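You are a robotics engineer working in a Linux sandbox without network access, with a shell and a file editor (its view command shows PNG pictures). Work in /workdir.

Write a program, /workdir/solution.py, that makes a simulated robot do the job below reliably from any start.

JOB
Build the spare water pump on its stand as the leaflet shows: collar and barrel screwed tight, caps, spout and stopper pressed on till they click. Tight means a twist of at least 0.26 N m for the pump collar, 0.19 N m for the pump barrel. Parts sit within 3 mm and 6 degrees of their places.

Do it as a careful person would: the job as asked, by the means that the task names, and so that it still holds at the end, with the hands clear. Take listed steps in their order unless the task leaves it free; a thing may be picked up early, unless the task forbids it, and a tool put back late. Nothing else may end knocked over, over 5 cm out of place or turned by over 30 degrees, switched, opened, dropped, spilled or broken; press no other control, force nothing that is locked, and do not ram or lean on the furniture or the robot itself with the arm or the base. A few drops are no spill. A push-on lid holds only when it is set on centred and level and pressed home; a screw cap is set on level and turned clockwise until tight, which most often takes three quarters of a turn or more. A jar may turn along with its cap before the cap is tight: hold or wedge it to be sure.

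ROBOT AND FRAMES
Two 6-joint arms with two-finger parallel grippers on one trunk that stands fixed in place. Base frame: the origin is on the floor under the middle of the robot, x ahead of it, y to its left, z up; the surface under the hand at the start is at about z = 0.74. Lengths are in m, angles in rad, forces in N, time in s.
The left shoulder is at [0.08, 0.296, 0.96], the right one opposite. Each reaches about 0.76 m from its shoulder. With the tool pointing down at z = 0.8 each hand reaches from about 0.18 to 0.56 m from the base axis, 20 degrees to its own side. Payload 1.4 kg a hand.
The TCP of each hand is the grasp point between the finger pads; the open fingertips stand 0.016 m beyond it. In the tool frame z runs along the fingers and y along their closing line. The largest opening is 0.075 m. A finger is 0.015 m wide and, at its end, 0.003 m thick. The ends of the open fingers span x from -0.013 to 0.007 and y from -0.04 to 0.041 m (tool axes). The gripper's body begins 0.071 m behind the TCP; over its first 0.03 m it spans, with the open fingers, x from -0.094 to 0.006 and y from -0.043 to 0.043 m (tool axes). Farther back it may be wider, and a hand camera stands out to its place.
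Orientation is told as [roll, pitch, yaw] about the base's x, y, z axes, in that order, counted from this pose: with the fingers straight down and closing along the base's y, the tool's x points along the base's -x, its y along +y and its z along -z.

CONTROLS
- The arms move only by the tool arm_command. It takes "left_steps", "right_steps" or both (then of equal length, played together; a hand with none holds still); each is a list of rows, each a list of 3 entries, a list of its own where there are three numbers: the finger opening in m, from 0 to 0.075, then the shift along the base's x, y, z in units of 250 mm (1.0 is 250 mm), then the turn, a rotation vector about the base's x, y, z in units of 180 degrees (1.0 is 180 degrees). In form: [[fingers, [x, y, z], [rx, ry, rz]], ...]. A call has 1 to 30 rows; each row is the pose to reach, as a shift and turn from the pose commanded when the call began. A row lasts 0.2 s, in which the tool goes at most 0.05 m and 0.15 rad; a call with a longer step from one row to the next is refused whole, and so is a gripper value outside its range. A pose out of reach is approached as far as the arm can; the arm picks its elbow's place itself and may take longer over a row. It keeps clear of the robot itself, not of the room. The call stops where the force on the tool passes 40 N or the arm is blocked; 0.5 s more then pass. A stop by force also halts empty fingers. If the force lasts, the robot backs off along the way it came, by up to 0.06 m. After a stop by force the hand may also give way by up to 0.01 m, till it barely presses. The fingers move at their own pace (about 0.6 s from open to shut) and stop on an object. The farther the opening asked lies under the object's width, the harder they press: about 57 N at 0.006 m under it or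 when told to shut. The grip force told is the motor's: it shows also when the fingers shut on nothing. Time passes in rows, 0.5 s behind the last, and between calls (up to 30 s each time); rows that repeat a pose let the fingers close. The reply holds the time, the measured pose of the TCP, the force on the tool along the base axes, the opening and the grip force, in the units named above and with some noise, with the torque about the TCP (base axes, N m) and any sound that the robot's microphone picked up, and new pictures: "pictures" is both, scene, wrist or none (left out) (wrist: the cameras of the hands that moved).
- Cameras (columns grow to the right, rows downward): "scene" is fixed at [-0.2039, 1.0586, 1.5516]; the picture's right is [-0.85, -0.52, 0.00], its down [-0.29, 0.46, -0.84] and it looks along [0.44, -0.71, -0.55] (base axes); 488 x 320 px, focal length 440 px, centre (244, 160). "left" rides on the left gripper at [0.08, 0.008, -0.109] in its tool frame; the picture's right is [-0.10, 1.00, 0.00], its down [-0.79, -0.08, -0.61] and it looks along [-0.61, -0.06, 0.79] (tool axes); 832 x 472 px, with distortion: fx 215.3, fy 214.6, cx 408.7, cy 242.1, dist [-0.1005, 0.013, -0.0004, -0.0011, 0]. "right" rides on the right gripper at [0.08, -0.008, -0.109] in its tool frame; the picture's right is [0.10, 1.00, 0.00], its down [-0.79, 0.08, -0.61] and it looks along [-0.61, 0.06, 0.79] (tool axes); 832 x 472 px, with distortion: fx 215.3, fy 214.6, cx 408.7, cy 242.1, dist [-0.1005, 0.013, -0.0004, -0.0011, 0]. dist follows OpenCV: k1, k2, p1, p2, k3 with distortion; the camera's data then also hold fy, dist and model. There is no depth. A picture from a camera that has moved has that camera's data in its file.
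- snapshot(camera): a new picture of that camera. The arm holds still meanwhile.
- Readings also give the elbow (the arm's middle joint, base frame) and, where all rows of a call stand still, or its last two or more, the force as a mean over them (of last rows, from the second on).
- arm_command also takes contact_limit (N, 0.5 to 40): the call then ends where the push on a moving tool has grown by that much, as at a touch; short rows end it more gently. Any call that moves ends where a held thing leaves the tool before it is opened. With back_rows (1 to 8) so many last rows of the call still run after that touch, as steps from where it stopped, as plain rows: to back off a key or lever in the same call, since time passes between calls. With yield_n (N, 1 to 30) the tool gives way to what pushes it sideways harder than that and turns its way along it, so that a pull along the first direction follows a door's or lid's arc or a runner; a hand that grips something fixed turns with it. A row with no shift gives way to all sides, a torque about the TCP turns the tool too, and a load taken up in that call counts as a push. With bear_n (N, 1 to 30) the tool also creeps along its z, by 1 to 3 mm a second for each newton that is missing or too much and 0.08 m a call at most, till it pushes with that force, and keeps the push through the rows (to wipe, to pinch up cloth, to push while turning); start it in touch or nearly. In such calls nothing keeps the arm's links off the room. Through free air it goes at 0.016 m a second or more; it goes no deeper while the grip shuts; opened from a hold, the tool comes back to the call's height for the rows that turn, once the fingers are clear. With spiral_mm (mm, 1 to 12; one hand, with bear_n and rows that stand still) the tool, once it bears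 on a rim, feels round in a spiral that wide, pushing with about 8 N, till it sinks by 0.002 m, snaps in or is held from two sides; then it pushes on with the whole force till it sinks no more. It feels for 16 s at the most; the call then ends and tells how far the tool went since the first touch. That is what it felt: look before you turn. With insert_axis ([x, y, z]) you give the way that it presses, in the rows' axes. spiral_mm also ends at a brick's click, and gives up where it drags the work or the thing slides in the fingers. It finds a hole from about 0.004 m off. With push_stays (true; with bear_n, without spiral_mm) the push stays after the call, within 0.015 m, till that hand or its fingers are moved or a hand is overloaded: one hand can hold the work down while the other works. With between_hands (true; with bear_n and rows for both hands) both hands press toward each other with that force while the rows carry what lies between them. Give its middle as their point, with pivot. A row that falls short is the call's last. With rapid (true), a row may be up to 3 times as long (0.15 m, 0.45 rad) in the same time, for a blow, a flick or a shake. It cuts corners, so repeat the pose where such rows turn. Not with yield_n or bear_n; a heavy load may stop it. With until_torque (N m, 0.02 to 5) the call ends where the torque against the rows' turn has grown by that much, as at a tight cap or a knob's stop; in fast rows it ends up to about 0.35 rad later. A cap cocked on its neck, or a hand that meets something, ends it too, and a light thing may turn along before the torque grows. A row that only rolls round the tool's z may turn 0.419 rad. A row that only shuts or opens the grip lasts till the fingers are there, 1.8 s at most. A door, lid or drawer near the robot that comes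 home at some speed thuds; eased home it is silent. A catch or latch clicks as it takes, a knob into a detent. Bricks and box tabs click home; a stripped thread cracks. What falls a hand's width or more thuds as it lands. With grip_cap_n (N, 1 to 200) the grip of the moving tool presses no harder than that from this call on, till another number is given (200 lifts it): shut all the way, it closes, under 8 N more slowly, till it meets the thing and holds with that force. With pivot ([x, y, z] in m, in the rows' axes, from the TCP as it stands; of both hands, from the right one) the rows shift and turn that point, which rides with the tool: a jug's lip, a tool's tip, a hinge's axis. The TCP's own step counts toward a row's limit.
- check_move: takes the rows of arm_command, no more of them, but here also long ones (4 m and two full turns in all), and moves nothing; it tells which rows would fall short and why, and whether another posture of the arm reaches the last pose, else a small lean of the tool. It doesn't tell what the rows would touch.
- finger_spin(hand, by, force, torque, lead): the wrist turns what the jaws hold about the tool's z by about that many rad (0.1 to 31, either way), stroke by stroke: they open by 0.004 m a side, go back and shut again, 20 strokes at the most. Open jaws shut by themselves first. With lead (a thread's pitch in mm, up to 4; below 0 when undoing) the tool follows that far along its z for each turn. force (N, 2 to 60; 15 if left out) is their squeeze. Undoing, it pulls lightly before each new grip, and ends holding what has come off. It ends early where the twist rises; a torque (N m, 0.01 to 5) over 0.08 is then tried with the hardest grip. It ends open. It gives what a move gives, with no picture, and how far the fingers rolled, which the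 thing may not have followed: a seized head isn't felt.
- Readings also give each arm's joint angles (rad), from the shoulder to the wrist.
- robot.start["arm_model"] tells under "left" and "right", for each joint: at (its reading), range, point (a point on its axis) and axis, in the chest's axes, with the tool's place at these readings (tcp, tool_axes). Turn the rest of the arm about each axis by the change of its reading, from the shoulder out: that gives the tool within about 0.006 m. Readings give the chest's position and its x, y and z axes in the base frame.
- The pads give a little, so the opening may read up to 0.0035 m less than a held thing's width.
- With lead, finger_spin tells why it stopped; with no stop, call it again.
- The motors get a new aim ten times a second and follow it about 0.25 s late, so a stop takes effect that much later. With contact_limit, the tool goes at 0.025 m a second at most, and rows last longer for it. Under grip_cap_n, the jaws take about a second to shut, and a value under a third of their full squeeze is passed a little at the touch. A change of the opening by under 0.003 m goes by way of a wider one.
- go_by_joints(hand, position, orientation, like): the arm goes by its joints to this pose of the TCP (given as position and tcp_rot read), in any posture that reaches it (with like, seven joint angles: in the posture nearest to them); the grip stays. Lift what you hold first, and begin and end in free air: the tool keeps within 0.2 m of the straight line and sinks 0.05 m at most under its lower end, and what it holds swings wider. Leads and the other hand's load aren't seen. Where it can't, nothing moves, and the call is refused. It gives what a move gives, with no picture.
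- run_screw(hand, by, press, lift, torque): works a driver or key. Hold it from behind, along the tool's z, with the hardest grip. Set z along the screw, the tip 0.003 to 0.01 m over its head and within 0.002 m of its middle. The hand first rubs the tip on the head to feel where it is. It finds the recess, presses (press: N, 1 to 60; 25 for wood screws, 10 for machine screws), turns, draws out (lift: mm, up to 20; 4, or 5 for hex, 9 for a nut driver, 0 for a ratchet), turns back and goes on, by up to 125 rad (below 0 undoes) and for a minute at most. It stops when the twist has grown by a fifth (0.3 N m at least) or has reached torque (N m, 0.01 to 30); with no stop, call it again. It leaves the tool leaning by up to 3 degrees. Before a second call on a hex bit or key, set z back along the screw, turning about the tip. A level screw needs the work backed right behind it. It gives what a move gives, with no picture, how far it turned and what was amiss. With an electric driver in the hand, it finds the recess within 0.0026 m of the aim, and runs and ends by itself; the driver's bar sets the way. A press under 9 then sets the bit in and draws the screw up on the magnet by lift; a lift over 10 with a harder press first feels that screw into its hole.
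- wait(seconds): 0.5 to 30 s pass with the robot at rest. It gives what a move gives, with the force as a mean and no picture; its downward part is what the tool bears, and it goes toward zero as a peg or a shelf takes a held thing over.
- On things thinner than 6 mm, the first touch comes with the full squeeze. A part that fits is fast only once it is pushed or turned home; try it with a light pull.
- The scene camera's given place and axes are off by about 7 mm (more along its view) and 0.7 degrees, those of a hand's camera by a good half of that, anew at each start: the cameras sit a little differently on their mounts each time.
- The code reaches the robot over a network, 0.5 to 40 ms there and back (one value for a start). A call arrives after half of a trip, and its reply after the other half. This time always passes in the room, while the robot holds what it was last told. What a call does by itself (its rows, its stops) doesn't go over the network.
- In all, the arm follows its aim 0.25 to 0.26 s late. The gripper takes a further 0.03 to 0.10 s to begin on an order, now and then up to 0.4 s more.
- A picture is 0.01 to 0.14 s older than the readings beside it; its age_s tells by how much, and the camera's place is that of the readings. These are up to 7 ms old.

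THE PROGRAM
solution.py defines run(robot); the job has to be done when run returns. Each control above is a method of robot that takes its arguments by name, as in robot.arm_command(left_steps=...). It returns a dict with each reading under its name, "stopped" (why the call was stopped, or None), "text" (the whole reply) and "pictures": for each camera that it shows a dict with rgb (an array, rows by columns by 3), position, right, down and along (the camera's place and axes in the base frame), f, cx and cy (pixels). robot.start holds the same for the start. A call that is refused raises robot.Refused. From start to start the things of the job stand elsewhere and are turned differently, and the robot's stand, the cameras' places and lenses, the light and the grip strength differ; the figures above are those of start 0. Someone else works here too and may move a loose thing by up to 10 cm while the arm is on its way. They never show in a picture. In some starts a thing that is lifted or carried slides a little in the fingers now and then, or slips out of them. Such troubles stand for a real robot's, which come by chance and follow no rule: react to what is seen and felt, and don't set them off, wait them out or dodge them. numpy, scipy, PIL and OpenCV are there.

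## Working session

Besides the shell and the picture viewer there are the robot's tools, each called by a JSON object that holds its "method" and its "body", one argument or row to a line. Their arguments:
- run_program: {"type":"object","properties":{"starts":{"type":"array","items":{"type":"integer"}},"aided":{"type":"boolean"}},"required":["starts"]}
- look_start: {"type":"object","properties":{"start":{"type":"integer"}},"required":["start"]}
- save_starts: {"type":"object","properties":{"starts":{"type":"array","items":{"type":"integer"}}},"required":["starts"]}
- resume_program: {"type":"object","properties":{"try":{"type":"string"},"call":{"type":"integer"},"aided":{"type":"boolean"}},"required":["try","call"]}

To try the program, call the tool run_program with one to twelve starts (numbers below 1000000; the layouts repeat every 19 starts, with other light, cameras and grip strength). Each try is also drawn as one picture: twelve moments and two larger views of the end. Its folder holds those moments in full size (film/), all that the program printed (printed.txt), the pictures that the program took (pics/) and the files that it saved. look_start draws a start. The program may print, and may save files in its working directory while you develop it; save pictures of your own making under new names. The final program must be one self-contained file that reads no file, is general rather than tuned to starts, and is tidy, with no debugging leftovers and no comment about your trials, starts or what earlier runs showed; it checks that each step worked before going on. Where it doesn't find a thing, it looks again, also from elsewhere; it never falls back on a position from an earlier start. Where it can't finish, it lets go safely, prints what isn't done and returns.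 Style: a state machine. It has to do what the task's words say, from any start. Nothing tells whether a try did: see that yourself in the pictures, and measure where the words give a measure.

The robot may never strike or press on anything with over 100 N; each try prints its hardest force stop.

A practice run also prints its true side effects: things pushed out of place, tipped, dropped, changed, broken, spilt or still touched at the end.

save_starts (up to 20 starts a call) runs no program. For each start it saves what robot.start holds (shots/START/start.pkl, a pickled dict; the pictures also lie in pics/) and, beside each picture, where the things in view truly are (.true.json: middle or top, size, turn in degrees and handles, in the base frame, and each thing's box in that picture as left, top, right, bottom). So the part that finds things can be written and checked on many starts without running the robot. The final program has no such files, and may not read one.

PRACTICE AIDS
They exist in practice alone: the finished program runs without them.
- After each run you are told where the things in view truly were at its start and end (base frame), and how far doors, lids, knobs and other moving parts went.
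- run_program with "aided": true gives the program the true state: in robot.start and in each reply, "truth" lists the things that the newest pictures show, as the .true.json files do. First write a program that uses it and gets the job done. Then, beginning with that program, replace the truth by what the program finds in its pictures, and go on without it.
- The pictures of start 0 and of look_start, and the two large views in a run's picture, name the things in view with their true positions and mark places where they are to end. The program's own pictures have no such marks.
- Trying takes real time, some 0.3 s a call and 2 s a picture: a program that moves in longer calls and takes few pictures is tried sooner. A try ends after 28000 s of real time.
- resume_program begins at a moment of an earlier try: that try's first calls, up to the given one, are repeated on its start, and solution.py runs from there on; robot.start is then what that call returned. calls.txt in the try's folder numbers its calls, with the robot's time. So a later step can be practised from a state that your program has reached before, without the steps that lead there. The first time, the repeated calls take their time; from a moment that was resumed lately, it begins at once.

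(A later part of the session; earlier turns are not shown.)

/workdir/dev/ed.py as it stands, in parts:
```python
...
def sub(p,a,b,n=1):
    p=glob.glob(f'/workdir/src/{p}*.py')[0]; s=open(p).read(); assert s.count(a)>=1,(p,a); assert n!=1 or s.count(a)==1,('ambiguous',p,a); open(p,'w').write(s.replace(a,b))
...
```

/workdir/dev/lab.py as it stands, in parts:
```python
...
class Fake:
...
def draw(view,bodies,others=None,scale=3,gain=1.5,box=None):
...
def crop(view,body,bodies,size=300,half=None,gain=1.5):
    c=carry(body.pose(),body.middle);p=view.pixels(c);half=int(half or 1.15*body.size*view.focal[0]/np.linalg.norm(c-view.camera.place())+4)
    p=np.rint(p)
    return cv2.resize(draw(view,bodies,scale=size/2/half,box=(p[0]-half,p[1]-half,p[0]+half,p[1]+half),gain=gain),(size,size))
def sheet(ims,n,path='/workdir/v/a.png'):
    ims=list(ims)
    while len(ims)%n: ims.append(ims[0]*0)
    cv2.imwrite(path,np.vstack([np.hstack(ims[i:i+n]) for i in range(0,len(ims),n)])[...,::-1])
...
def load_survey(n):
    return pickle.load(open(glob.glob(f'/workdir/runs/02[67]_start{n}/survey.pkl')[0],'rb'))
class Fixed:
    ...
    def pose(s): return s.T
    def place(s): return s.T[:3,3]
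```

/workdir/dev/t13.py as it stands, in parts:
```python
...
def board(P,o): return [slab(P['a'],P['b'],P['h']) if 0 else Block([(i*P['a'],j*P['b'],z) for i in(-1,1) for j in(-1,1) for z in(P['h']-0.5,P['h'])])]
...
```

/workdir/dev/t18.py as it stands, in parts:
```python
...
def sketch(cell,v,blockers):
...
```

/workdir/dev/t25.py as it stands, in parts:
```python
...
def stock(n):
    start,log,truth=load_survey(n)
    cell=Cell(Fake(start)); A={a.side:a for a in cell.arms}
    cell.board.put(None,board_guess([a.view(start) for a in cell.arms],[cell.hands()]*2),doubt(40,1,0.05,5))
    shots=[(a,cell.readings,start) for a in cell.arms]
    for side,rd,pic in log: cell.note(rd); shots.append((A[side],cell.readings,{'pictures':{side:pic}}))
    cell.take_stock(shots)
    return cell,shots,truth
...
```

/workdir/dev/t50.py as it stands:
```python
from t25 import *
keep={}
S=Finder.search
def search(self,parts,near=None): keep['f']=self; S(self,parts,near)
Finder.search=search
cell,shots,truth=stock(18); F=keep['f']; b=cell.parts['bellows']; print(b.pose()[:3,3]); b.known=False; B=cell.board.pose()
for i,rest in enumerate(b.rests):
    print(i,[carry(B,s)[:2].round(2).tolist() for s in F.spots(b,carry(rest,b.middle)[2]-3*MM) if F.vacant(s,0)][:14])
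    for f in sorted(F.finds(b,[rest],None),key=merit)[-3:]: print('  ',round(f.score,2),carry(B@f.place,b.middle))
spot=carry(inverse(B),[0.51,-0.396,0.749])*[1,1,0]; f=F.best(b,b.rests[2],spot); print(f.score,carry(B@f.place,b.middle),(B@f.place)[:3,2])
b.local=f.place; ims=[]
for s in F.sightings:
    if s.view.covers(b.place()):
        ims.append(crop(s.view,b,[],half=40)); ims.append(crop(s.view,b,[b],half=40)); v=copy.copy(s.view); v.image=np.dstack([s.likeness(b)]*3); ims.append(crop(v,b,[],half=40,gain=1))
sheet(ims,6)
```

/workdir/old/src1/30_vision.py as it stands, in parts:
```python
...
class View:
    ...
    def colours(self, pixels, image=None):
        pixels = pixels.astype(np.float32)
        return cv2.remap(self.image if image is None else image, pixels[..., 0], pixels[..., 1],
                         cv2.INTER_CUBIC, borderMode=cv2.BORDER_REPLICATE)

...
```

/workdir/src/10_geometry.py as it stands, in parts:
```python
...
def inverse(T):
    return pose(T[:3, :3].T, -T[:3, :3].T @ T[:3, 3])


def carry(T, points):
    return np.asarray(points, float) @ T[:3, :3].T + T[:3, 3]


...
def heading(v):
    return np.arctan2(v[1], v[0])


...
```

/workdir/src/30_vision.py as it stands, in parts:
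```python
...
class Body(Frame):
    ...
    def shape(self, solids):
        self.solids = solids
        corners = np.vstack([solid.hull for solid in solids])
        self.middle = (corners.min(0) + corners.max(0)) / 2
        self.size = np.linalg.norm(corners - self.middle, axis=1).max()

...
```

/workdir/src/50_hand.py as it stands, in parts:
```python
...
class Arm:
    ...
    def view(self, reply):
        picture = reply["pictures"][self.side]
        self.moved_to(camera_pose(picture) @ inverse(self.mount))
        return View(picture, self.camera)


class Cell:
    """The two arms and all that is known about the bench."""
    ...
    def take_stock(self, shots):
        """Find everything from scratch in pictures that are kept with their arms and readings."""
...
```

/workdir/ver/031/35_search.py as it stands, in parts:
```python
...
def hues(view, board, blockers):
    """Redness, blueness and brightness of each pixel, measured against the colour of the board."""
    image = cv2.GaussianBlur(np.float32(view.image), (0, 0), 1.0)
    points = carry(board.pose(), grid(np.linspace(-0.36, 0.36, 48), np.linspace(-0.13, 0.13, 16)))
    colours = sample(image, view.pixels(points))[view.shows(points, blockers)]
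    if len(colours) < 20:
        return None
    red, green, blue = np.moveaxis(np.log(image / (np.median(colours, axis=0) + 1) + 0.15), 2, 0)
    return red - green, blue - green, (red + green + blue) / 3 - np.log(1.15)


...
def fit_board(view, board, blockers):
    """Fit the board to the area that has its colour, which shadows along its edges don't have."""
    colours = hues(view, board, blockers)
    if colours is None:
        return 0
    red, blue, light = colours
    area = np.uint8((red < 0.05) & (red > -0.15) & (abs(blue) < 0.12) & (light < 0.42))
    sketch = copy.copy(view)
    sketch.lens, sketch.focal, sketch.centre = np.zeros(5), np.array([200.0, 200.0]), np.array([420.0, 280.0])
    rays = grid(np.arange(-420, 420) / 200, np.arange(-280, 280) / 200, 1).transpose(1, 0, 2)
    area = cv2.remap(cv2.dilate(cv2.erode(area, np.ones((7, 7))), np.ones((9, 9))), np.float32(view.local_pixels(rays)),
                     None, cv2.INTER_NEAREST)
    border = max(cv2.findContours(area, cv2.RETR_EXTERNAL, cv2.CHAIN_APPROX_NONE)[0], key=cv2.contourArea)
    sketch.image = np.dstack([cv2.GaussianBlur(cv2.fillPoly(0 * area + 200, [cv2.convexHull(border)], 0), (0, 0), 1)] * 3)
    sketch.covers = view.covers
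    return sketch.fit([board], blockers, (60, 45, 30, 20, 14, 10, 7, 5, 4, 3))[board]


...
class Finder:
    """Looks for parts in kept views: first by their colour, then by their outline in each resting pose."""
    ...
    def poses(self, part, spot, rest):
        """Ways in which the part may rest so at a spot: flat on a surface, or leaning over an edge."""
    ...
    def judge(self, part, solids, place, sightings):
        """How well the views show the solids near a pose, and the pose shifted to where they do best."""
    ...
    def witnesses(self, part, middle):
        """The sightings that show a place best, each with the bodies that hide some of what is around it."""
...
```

```bash
cd /workdir/dev; cat lab.py | head -80; cat ed.py; cat dev_solution.py; cat build.sh; cat trace_.py; cat replay.py
```

```text
import glob,pickle,sys,time
for _f in sorted(glob.glob('/workdir/src/*.py')): exec(compile(open(_f).read(),_f,'exec'))
np.set_printoptions(precision=4,suppress=True,linewidth=200)
NAMES={'pump stand':'stand','neck seal':'seal','dip tube':'tube','valve pin':'pin','coil spring':'spring','pump bellows':'bellows','pump plunger':'plunger','pump collar':'collar','valve cap':'valve cap','pump barrel':'barrel','push cap':'push cap','vent stopper':'stopper','pump board':'board','pump spout':'spout'}
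def true_poses(truth):
    OFF={'collar':shift(0,0.0016,0),'spout':shift(0,0.0343,0)}
    return {NAMES[t['name']]:pose(turn([0,0,t['yaw']*DEG]),[*t['centre'][:2],t['foot_top_z'][0]])@OFF.get(NAMES[t['name']],np.eye(4)) for t in truth if t['name'] in NAMES}
class Fake:
    def __init__(s,start): s.start=start
def load_start(n): return pickle.load(open(f'/workdir/shots/{n}/start.pkl','rb'))
def draw(view,bodies,others=None,scale=3,gain=1.5,box=None):
    im=np.clip(view.image*gain,0,255).astype(np.uint8)
    O=[view.outline(b,others or bodies) for b in bodies]
    if box is None: box=(0,0,im.shape[1],im.shape[0])
    x0,y0,x1,y1=map(int,box)
    im=cv2.warpAffine(im,np.array([[scale,0,(0.5-x0)*scale-0.5],[0,scale,(0.5-y0)*scale-0.5]],float),(int((x1-x0)*scale),int((y1-y0)*scale)),flags=cv2.INTER_CUBIC)
    for o in O:
        for p in o.pixels:
            q=((p-[x0,y0]+0.5)*scale-0.5)
            cv2.circle(im,(int(q[0]*16),int(q[1]*16)),12,(255,0,255),-1,cv2.LINE_AA,4)
    return im
def crop(view,body,bodies,size=300,half=None,gain=1.5):
    c=carry(body.pose(),body.middle);p=view.pixels(c);half=int(half or 1.15*body.size*view.focal[0]/np.linalg.norm(c-view.camera.place())+4)
    p=np.rint(p)
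    return cv2.resize(draw(view,bodies,scale=size/2/half,box=(p[0]-half,p[1]-half,p[0]+half,p[1]+half),gain=gain),(size,size))
def sheet(ims,n,path='/workdir/v/a.png'):
    ims=list(ims)
    while len(ims)%n: ims.append(ims[0]*0)
    cv2.imwrite(path,np.vstack([np.hstack(ims[i:i+n]) for i in range(0,len(ims),n)])[...,::-1])
def see(cell,A,bodies=None):
    v=A.look(); B=[b for b in cell.parts.values() if b.known]
    vis=[b for b in sorted(bodies or B,key=lambda b:-b.size) if v.covers(b.place()) and (bodies or v.pixels(b.place())[1]<215)]
    ok=[b for b in vis if v.locate(b,B)]
    v.agreed=v.fit(ok,B) if ok else {}
    return v
def aided(robot):
    cell=Cell(robot); TP=true_poses(robot.start['truth'])
    for n,b in cell.parts.items():
        if n in TP: b.put(None,TP[n],doubt(0.4,0.3,0.05,0.5)); b.known=True
    B=[b for b in cell.parts.values() if b.known]
    for A in cell.arms.values():
        v=View(robot.start['pictures'][A.side],A.camera)
        vis=[b for b in sorted(B,key=lambda b:-b.size) if v.covers(b.place()) and v.pixels(b.place())[1]<215]
        ok=[b for b in vis if v.locate(b,B)]
        if ok: v.fit(ok,B)
    return cell
def at(x,y,z,yaw=0,pitch=0,roll=0): return pose(hand_axes(yaw,pitch,roll),[x,y,z])
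def bearing(A,p): return heading(np.array(p[:2])-A.kinematics.base[:2])
def facing(A,p,z,dyaw=0,pitch=0): return at(p[0],p[1],z,bearing(A,p)+dyaw,pitch)
def up(T,h): return shift(z=h)@T
def best_yaw(cell,A,b,z,pitch=0,half=0.03,span=1.6):
    p=b.place(); best=None
    for d in np.arange(-span,span+0.01,0.2):
        T=facing(A,p,z,d,pitch)
        if min(A.kinematics.room(T),A.kinematics.room(up(T,0.06)))<0.05: continue
        pts=carry(T,[(x,s*(half+0.004),0) for x in(-0.04,-0.02,0,0.006) for s in(-1,1)])
        c=min([np.linalg.norm(pts[:,:2]-o.place()[:2],axis=1).min()-o.size*0.75 for o in cell.parts.values() if o is not b and o.known])
        sc=min(c,0.015)-0.003*abs(d)
        if best is None or sc>best[0]: best=(sc,d)
    return facing(A,p,z,best[1],pitch)
def pick(cell,A,b,height,width,pitch=0,force=20,dyaw=None,offset=(0,0,0)):
    z=b.place()[2]+height
    G=best_yaw(cell,A,b,z,pitch,width/2+0.008) if dyaw is None else facing(A,b.place(),z,dyaw,pitch)
    rel=inverse(pose(t=b.place()))@G@shift(*offset)
    goal=lambda: pose(t=b.place())@rel
    A.opening=min(0.075,width+0.018)
    top=b.place()[2]+b.middle[2]*2
    H=A.pose().copy(); H[2,3]=max(H[2,3],0.90); H2=goal(); H2[2,3]=max(0.90,z)
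    A.travel(H,H2,up(goal(),top+0.03-z)); see(cell,A)
    A.settle(up(goal(),top+0.022-z),tries=1)
    A.settle(goal(),tries=2)
    o=A.grip(0.0,rows=7,grip_cap_n=force)
    b.attach(A.tool,doubt(1,1,2,2))
    print('pick',b.name,'gap',A.gap,o[A.side+'_gripper_force'],o['stopped'],'local',b.local[:3,3]*1000)
    return goal

class Tap:
    """logs every call"""
    def __init__(s,robot): s.r=robot; s.start=robot.start; s.Refused=robot.Refused; s.n=0; s.f=open('tap.txt','w'); s.truth={}
    def __getattr__(s,name):
import glob
def sub(p,a,b,n=1):
    p=glob.glob(f'/workdir/src/{p}*.py')[0]; s=open(p).read(); assert s.count(a)>=1,(p,a); assert n!=1 or s.count(a)==1,('ambiguous',p,a); open(p,'w').write(s.replace(a,b))
def between(p,a,b,new):
    p=glob.glob(f'/workdir/src/{p}*.py')[0]; s=open(p).read(); i=s.index(a); j=s.index(b,i) if b else len(s); open(p,'w').write(s[:i]+new+s[j:])
import sys; sys.path.insert(0,'/workdir/dev')
from trace_ import traced
def run(robot): traced(robot)
#!/bin/bash
cd /workdir; cat src/*.py > solution.py; python -c "import ast;ast.parse(open('solution.py').read())"; wc -l solution.py
from lab import *
import traceback,resource
G=Job.__init__.__globals__
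def pitch(h): return round(float(np.degrees(np.arcsin(np.clip(-h[2,0],-1,1)))))
def mm(v): return '('+','.join('%.1f'%(x*1000) for x in v)+')'
class Tap2:
    def __init__(s,robot): s.r=robot; s.start=robot.start; s.Refused=robot.Refused; s.n=0; s.f=open('tap.txt','w'); s.truth={}; s.log=[]; s.pic=0; s.k=open('replies.pkl','wb')
    def __getattr__(s,name):
        def f(**kw):
            o=getattr(s.r,name)(**kw); s.n+=1
            for t in o.get('truth',[]) or []: s.truth[NAMES.get(t['name'],t['name'])]=t
            pickle.dump((name,kw,{k:(v if k!='pictures' else {c:{a:(cv2.imencode('.png',b)[1] if a=='rgb' else b) for a,b in p.items()} for c,p in (v or {}).items()}) for k,v in o.items()}),s.k); s.k.flush()
            k=' '.join('%s=%s'%(a[:5],len(b) if a.endswith('steps') else b) for a,b in kw.items())
            side='right' if 'right_steps' in kw or kw.get('hand')=='right' else 'left'
            keep=[l for l in o['text'].split('\n') if l and not l.startswith(('left_','right_','chest','time_s')) and 'joints allow' not in l and 'taken' not in l]
            s.f.write('%d %s %s | %s\n'%(s.n,k,' '.join(str(o.get(side+x)).replace(' ','') for x in('_position','_contact_force','_wrist_torque','_finger_gap')) if side+'_position' in o else '',' / '.join(keep)[:300])); s.f.flush()
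            return o
        return f
    def mark(s,*a): s.f.write('## '+' '.join(map(str,a))+'\n'); s.f.flush()
def traced(robot,quiet=True):
    tap=Tap2(robot); job=Job(tap); cell=job.cell; brief=[]
    def wrapd(obj,name,f,after=None):
        g=getattr(obj,name)
        def h(*a,**k):
            if f: f(*a,**k)
            r=g(*a,**k)
            if after: after(r,*a,**k)
            return r
        setattr(obj,name,h)
    for st in 'survey search arrange slide pick set_down fit screw check recover give_up finish'.split():
        wrapd(job,st,lambda st=st,**k: tap.mark('STATE',st,job.todo[0].name if job.todo else ''))
    def took(st): s='%s:%s%d'%(st.site.part.name[:5],st.arm.side[0].upper(),pitch(st.hold)); brief.append(s); tap.mark('take',s,'open %.0f cost %.1f'%(1000*(st.opening-STEPS[st.site.part.name].width),st.cost))
    wrapd(job,'take',took)
    def rel(p):
        if p.name=='stand' or not cell.stand.known: return ''
        D=inverse(cell.seat(p))@p.pose(); s=''
        if np.hypot(*D[:2,3])<0.03: s=' seat%s t%.1f'%(mm(cell.seat(p)[:3,:3]@D[:3,3]),tilt(D)/DEG)
        if p.parent in [a.tool for a in cell.arms]: s+=' inhand%s p%.1f'%(mm(carry(p.local,STEPS[p.name].grip*UP)),np.degrees(np.arcsin(-p.local[0,2])))
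        return s
    def seen(r,arm,focus=(),view=None):
        tap.mark('see',arm.side[0],' '.join('%s %.2f'%(b.name[:5],x) for b,x in r.items()),rel(focus[-1]) if focus else '')
    wrapd(cell,'see',None,seen)
    for a in cell.arms:
        for nm in('glide','rock'): wrapd(a,nm,None,lambda r,*x,a=a,nm=nm,**k: tap.mark(nm,rel(a.held)) if a.held else None)
        wrapd(a,'settle',None,lambda r,g,*x,a=a,**k: tap.mark('settle',mm((a.pose()-g)[:3,3]),'lag',mm(a.lag[:3])))
    wrapd(job,'line_up',lambda *a: brief.append('u'))
    for a in cell.arms: wrapd(a,'rock',lambda *x: brief.append('r'))
    wrapd(job,'screw',lambda: brief.append('s')); wrapd(job,'slide',lambda: brief.append('SLIDE')); wrapd(job,'search',lambda: brief.append('SEARCH'))
    def pr(*a):
        s=' '.join(map(str,a)); tap.mark('PRINT',s)
        if 'in place' not in s: brief.append('<%d %s>'%(tap.n,s[:110]))
    G['print']=pr
    try: job.run()
    except Exception: brief.append(traceback.format_exc()[-600:])
    del G['print']
    out=''
    for b in brief: out+=b if len(b)==1 else ' '+b+(' ' if b[0]!='<' else '')
    print(out.replace('  ',' '),'calls',tap.n,'cpu %.0f mem %d'%(time.process_time(),resource.getrusage(0).ru_maxrss/1000))
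import os,sys,glob,pickle,time
from lab import *
import lab
from rl import replies,unpack
class Stop(BaseException): pass
class Player:
    class Refused(Exception): pass
    def __init__(s,run,stop):
        s.R=replies(run); s.n=0; s.stop=stop; s.start=s.R[0] or None
        f=glob.glob(f'/workdir/runs/{run}/start.pkl')
        s.start=unpack(pickle.load(open(f[0],'rb'))) if f else load_start(int(run.split('start')[1]))
    def __getattr__(s,name):
        def f(**kw):
            s.n+=1
            if s.n>s.stop or s.n>=len(s.R): raise Stop
            assert s.R[s.n][0]==name,(s.n,name,s.R[s.n][0])
            return unpack(s.R[s.n][2])
        return f
def version(v):
    G={'__name__':'v'}
    for f in sorted(glob.glob(f'/workdir/ver/{v}/*.py' if v else '/workdir/src/*.py')): exec(compile(open(f).read(),f,'exec'),G)
    return G
def rep(run,stop,hook=None,v='run'):
    G=version(run[:3] if v=='run' else v); P=Player(run,stop); job=G['Job'](P); job.G=G
    if hook: hook(job,P)
    try: job.run()
    except Stop: pass
    return job,P
def truth(P,n,*names):
    for k in range(n,0,-1):
        t=[(NAMES[t['name']],t['centre'],t['foot_top_z'][0],t['yaw'],t.get('tilt')) for t in P.R[k][2].get('truth',[]) if NAMES.get(t['name']) in names]
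        if t: return k,t
```

```bash
cd /workdir/dev; cat > t51.py <<'E'
from t25 import *
n=int(sys.argv[1])
start,log,truth=load_survey(n)
cell=Cell(Fake(start)); A={a.side:a for a in cell.arms}
print([(s,rd[s+'_finger_gap']) for s,rd,p in log])
C=Arm.calibrate
def cal(self,views):
    C(self,views); print(self.side,len(views),self.gap,(inverse(self.mount)@self.camera.local)[:3,3])
Arm.calibrate=cal
import traceback
FB=fit_board
def fb(view,board,bl):
    print('board',board.pose()[:3,3],heading(board.pose()[:,0])/DEG,view.camera.place())
    return FB(view,board,bl)
import lab
stock.__globals__['Cell'].take_stock.__globals__['fit_board']=fb
try: stock(n)
except Exception: traceback.print_exc()
E
python t51.py 18
```

```text
[('right', 0.0751), ('right', 0.0751), ('left', 0.075), ('left', 0.075), ('left', 0.075), ('right', 0.0751)]
left 4 0.075 [ 0.    -0.003  0.006]
right 4 0.0751 [0.    0.    0.006]
board [0.32  0.04  0.749] -90.0 [0.1929 0.0427 1.079 ]
board [0.3295 0.0399 0.749 ] -90.9483672801721 [ 0.2283 -0.259   1.0821]
board [0.3343 0.0373 0.749 ] -89.85743451410265 [ 0.2405 -0.2837  1.0599]
board [0.3322 0.0356 0.749 ] -89.41957143530263 [ 0.2809 -0.2866  1.0193]Traceback (most recent call last):
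  File "/workdir/dev/t51.py", line 17, in <module>
    try: stock(n)
         ~~~~~^^^
  File "/workdir/dev/t25.py", line 9, in stock
    cell.take_stock(shots)
    ~~~~~~~~~~~~~~~^^^^^^^
  File "/workdir/src/50_hand.py", line 357, in take_stock
    fit_board(view, self.board, self.hands())
    ~~~~~~~~~^^^^^^^^^^^^^^^^^^^^^^^^^^^^^^^^
  File "/workdir/dev/t51.py", line 14, in fb
    return FB(view,board,bl)
  File "/workdir/src/35_search.py", line 48, in fit_board
    border = max(cv2.findContours(area, cv2.RETR_EXTERNAL, cv2.CHAIN_APPROX_NONE)[0], key=cv2.contourArea)
ValueError: max() iterable argument is empty
```

```bash
cd /workdir/dev; cat > t51.py <<'E'
from t25 import *
n=int(sys.argv[1])
start,log,truth=load_survey(n)
import traceback
FB=fit_board; ims=[]
def fb(view,board,bl):
    red,blue,light=hues(view,board,bl)
    area = np.uint8((red < 0.05) & (red > -0.15) & (abs(blue) < 0.12) & (light < 0.42))
    ims.append(draw(view,[board],scale=0.75)); ims.append(cv2.resize(np.dstack([area*255]*3),ims[-1].shape[1::-1]))
    return FB(view,board,bl)
stock.__globals__['Cell'].take_stock.__globals__['fit_board']=fb
try: stock(n)
except Exception: traceback.print_exc()
sheet(ims,2)
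E
python t51.py 18 2>&1 | tail -1
```

```text
ValueError: max() iterable argument is empty
```

View /workdir/v/a.png

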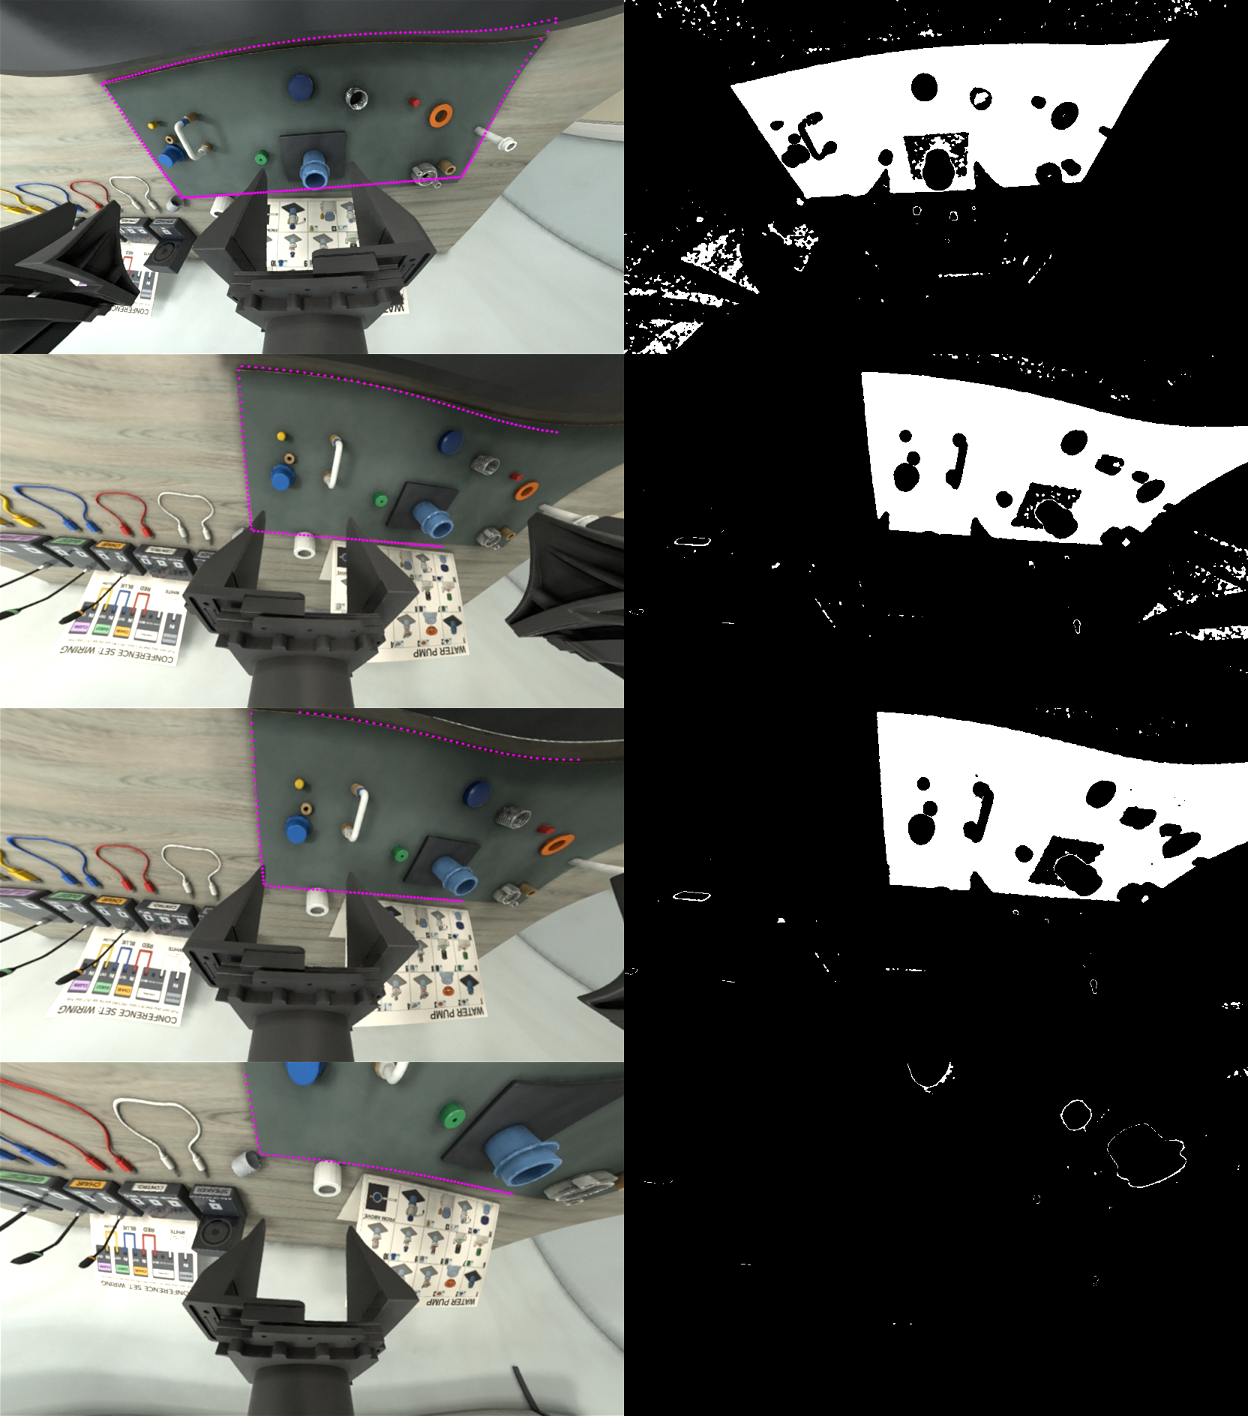

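```bash
cd /workdir/dev; python - <<'E'
from ed import *
sub('35','''    red, green, blue = np.moveaxis(np.log(image / (np.median(colours, axis=0) + 1) + 0.15), 2, 0)
''','''    greenness = np.log(colours + 4) @ [-0.7, 1, -0.3]
    green = colours[abs(greenness - np.sort(greenness)[int(0.8 * len(colours))]) < 0.05]
    red, green, blue = np.moveaxis(np.log(image / (np.median(green, axis=0) + 1) + 0.15), 2, 0)
''')
sub('35','''    border = max(cv2.findContours''','''    if area.mean() < 0.02:
        return
    border = max(cv2.findContours''')
sub('35','''    if colours is None:
        return 0
''','''    if colours is None:
        return
''')
sub('35','''    return sketch.fit([board], blockers, (60, 45, 30, 20, 14, 10, 7, 5, 4, 3))[board]''','''    sketch.fit([board], blockers, (60, 45, 30, 20, 14, 10, 7, 5, 4, 3))''')
E
python t50.py
```

```text
[ 0.5221 -0.4142  0.7673]
0 [[0.51, -0.4], [0.59, -0.49], [0.43, 0.31], [0.45, 0.31], [0.15, -0.49], [0.54, 0.13], [0.55, 0.21], [0.34, -0.2], [0.15, -0.36], [0.15, -0.44], [0.6, 0.13], [0.63, 0.03], [0.51, -0.5], [0.63, 0.17]]
   0.33 [ 0.5115 -0.4024  0.7598]
   0.52 [0.435  0.3137 0.7688]
   0.56 [0.4326 0.3121 0.7688]
1 [[0.51, -0.4], [0.59, -0.49], [0.43, 0.31], [0.45, 0.31], [0.15, -0.49], [0.54, 0.13], [0.55, 0.21], [0.34, -0.2], [0.15, -0.36], [0.15, -0.44], [0.6, 0.13], [0.63, 0.03], [0.51, -0.5], [0.63, 0.17]]
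   0.17 [ 0.631  -0.4959  0.7598]
   0.32 [0.4365 0.3137 0.7688]
   0.35 [0.4355 0.3137 0.7688]
2 [[0.51, -0.4], [0.59, -0.49], [0.43, 0.31], [0.45, 0.31], [0.15, -0.49], [0.54, 0.13], [0.55, 0.21], [0.34, -0.2], [0.15, -0.36], [0.15, -0.44], [0.6, 0.12], [0.63, 0.03], [0.51, -0.5], [0.63, 0.17]]
   0.42 [ 0.6212 -0.5321  0.76  ]
   0.44 [0.4355 0.3137 0.769 ]
   0.46 [ 0.5129 -0.3979  0.76  ]
0.43908249166285457 [ 0.513  -0.3974  0.76  ] [-0.518   0.8554  0.    ]
```

View /workdir/v/a.png

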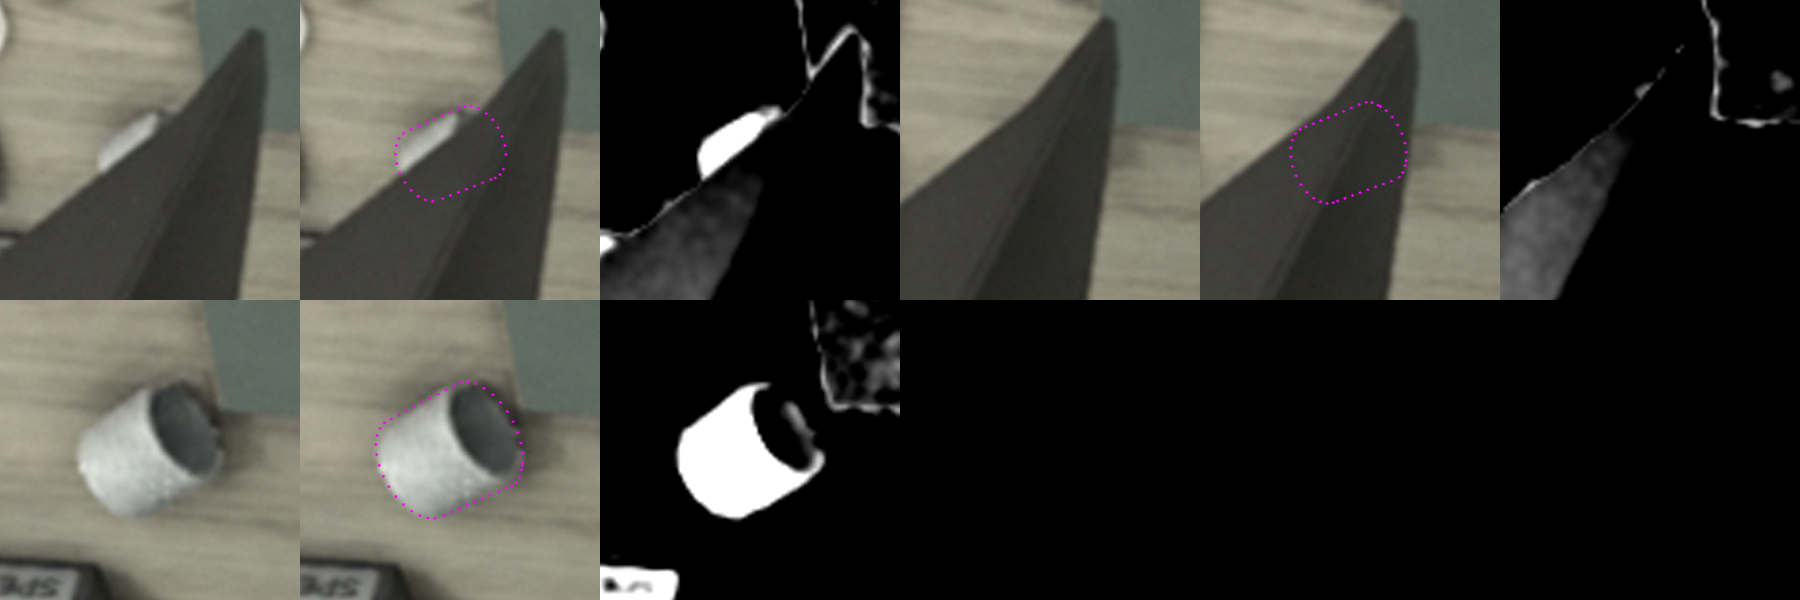

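```bash
cd /workdir/dev; python t25.py 18; python - <<'E'
from t25 import *
start,log,truth=load_survey(18)
for t in truth: print(t['name'],t['centre'],t.get('tilt'),t['yaw'],t['foot_top_z'])
E
cat /workdir/runs/027_start18/*.txt | tail -5 | cut -c1-300; ls /workdir/runs/027_start18 /workdir/runs/032_start37 /workdir/shots/18 /workdir/shots/37
```

```text
18 scale 0.994 med 0.5 leaf [-10.   0.] -0 [bellows e0 dz35 tilt 87/90 spin 0] low [('holders', 0.3)] t 9.2
pump stand [0.381, 0.039, 0.794] 0 -89.0 [0.749, 0.839]
neck seal [0.29, 0.301, 0.754] 0 -123.0 [0.749, 0.76]
dip tube [0.323, 0.417, 0.791] 0 83.0 [0.749, 0.833]
valve pin [0.263, 0.235, 0.758] 0 -168.0 [0.749, 0.767]
coil spring [0.253, 0.119, 0.766] 0 -57.0 [0.749, 0.784]
pump bellows [0.51, -0.396, 0.76] 90 -143.0 [0.732, 0.787]
pump plunger [0.343, -0.295, 0.769] 0 -98.0 [0.749, 0.789]
pump collar [0.439, 0.32, 0.766] 0 149.0 [0.749, 0.783]
valve cap [0.368, -0.078, 0.76] 0 36.0 [0.749, 0.772]
pump barrel [0.519, -0.232, 0.77] 11 -31.0 [0.738, 0.802]
push cap [0.232, 0.021, 0.758] 0 98.0 [0.749, 0.766]
pump spout [0.3, -0.202, 0.784] 0 -89.0 [0.752, 0.817]
vent stopper [0.267, -0.297, 0.761] 0 -24.0 [0.749, 0.773]
pump board [0.331, 0.038, 0.759] 0 -89.0 [0.74, 0.779]
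8 6.0 s snapshot
9 7.3 s arm_command
10 7.3 s snapshot
11 9.3 s arm_command
12 9.3 s snapshot
/workdir/runs/027_start18:
calls.txt
film
film.png
pics
printed.txt
solution.py
survey.pkl

/workdir/runs/032_start37:
pics

/workdir/shots/18:
pics
start.pkl

/workdir/shots/37:
pics
start.pklTraceback (most recent call last):
  File "<stdin>", line 3, in <module>
KeyError: 'yaw'
```

```bash
cd /workdir/dev; cat > t50.py <<'E'
from t25 import *
keep={}
S=Finder.search
def search(self,parts,near=None): keep['f']=self; S(self,parts,near)
Finder.search=search
cell,shots,truth=stock(18); F=keep['f']; b=cell.parts['bellows']; print(b.pose()[:3,2:].T); b.known=False; B=cell.board.pose()
spot=carry(inverse(B),[0.51,-0.396,0.749])*[1,1,0]
W=F.witnesses(b,spot+0.011*UP); print(len(W),[w[0].view.camera.place() for w in W])
R=[]
for P in F.poses(b,spot,b.rests[2]):
    s,pl=F.judge(b,b.solids,P,W[:1]); R.append((round(heading((B@P)[:3,2])/DEG),round(P[2,3]*1000),round(float(s),2),pl))
R.sort(key=lambda r:r[:2]); print([r[:3] for r in R])
ims=[]; s=W[0][0]
for r in R:
    if r[1]<15 and r[0] in range(-75,-25) or r[1]<15 and r[0] in range(105,140):
        b.local=r[3]; ims.append(crop(s.view,b,[b],half=30))
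sheet(ims,5)
E
python t50.py
```

```text
[[-0.5888  0.8066  0.053 ]
 [ 0.5221 -0.4142  0.7673]]
4 [array([ 0.2857, -0.2866,  1.0186]), array([ 0.2322, -0.2579,  1.0821]), array([0.1968, 0.0322, 1.0756]), array([ 0.2465, -0.2878,  1.0601])]
[(-179, 11, 0.3), (-179, 20, 0.29), (-164, 11, 0.3), (-164, 20, 0.29), (-149, 11, 0.32), (-149, 20, 0.32), (-134, 11, 0.32), (-134, 20, 0.31), (-119, 11, 0.24), (-119, 20, 0.24), (-104, 11, 0.19), (-104, 20, 0.18), (-89, 11, 0.24), (-89, 20, 0.23), (-74, 11, 0.28), (-74, 20, 0.28), (-59, 11, 0.46), (-59, 20, 0.45), (-44, 11, 0.36), (-44, 20, 0.37), (-29, 11, 0.23), (-29, 20, 0.23), (-14, 11, 0.21), (-14, 20, 0.21), (1, 11, 0.24), (1, 20, 0.21), (16, 11, 0.26), (16, 20, 0.25), (31, 11, 0.21), (31, 20, 0.21), (46, 11, 0.23), (46, 20, 0.21), (61, 11, 0.25), (61, 20, 0.23), (76, 11, 0.24), (76, 20, 0.25), (91, 11, 0.32), (91, 20, 0.32), (106, 11, 0.39), (106, 20, 0.38), (121, 11, 0.52), (121, 20, 0.48), (136, 11, 0.44), (136, 20, 0.42), (151, 11, 0.34), (151, 20, 0.32), (166, 11, 0.28), (166, 20, 0.29)]
```

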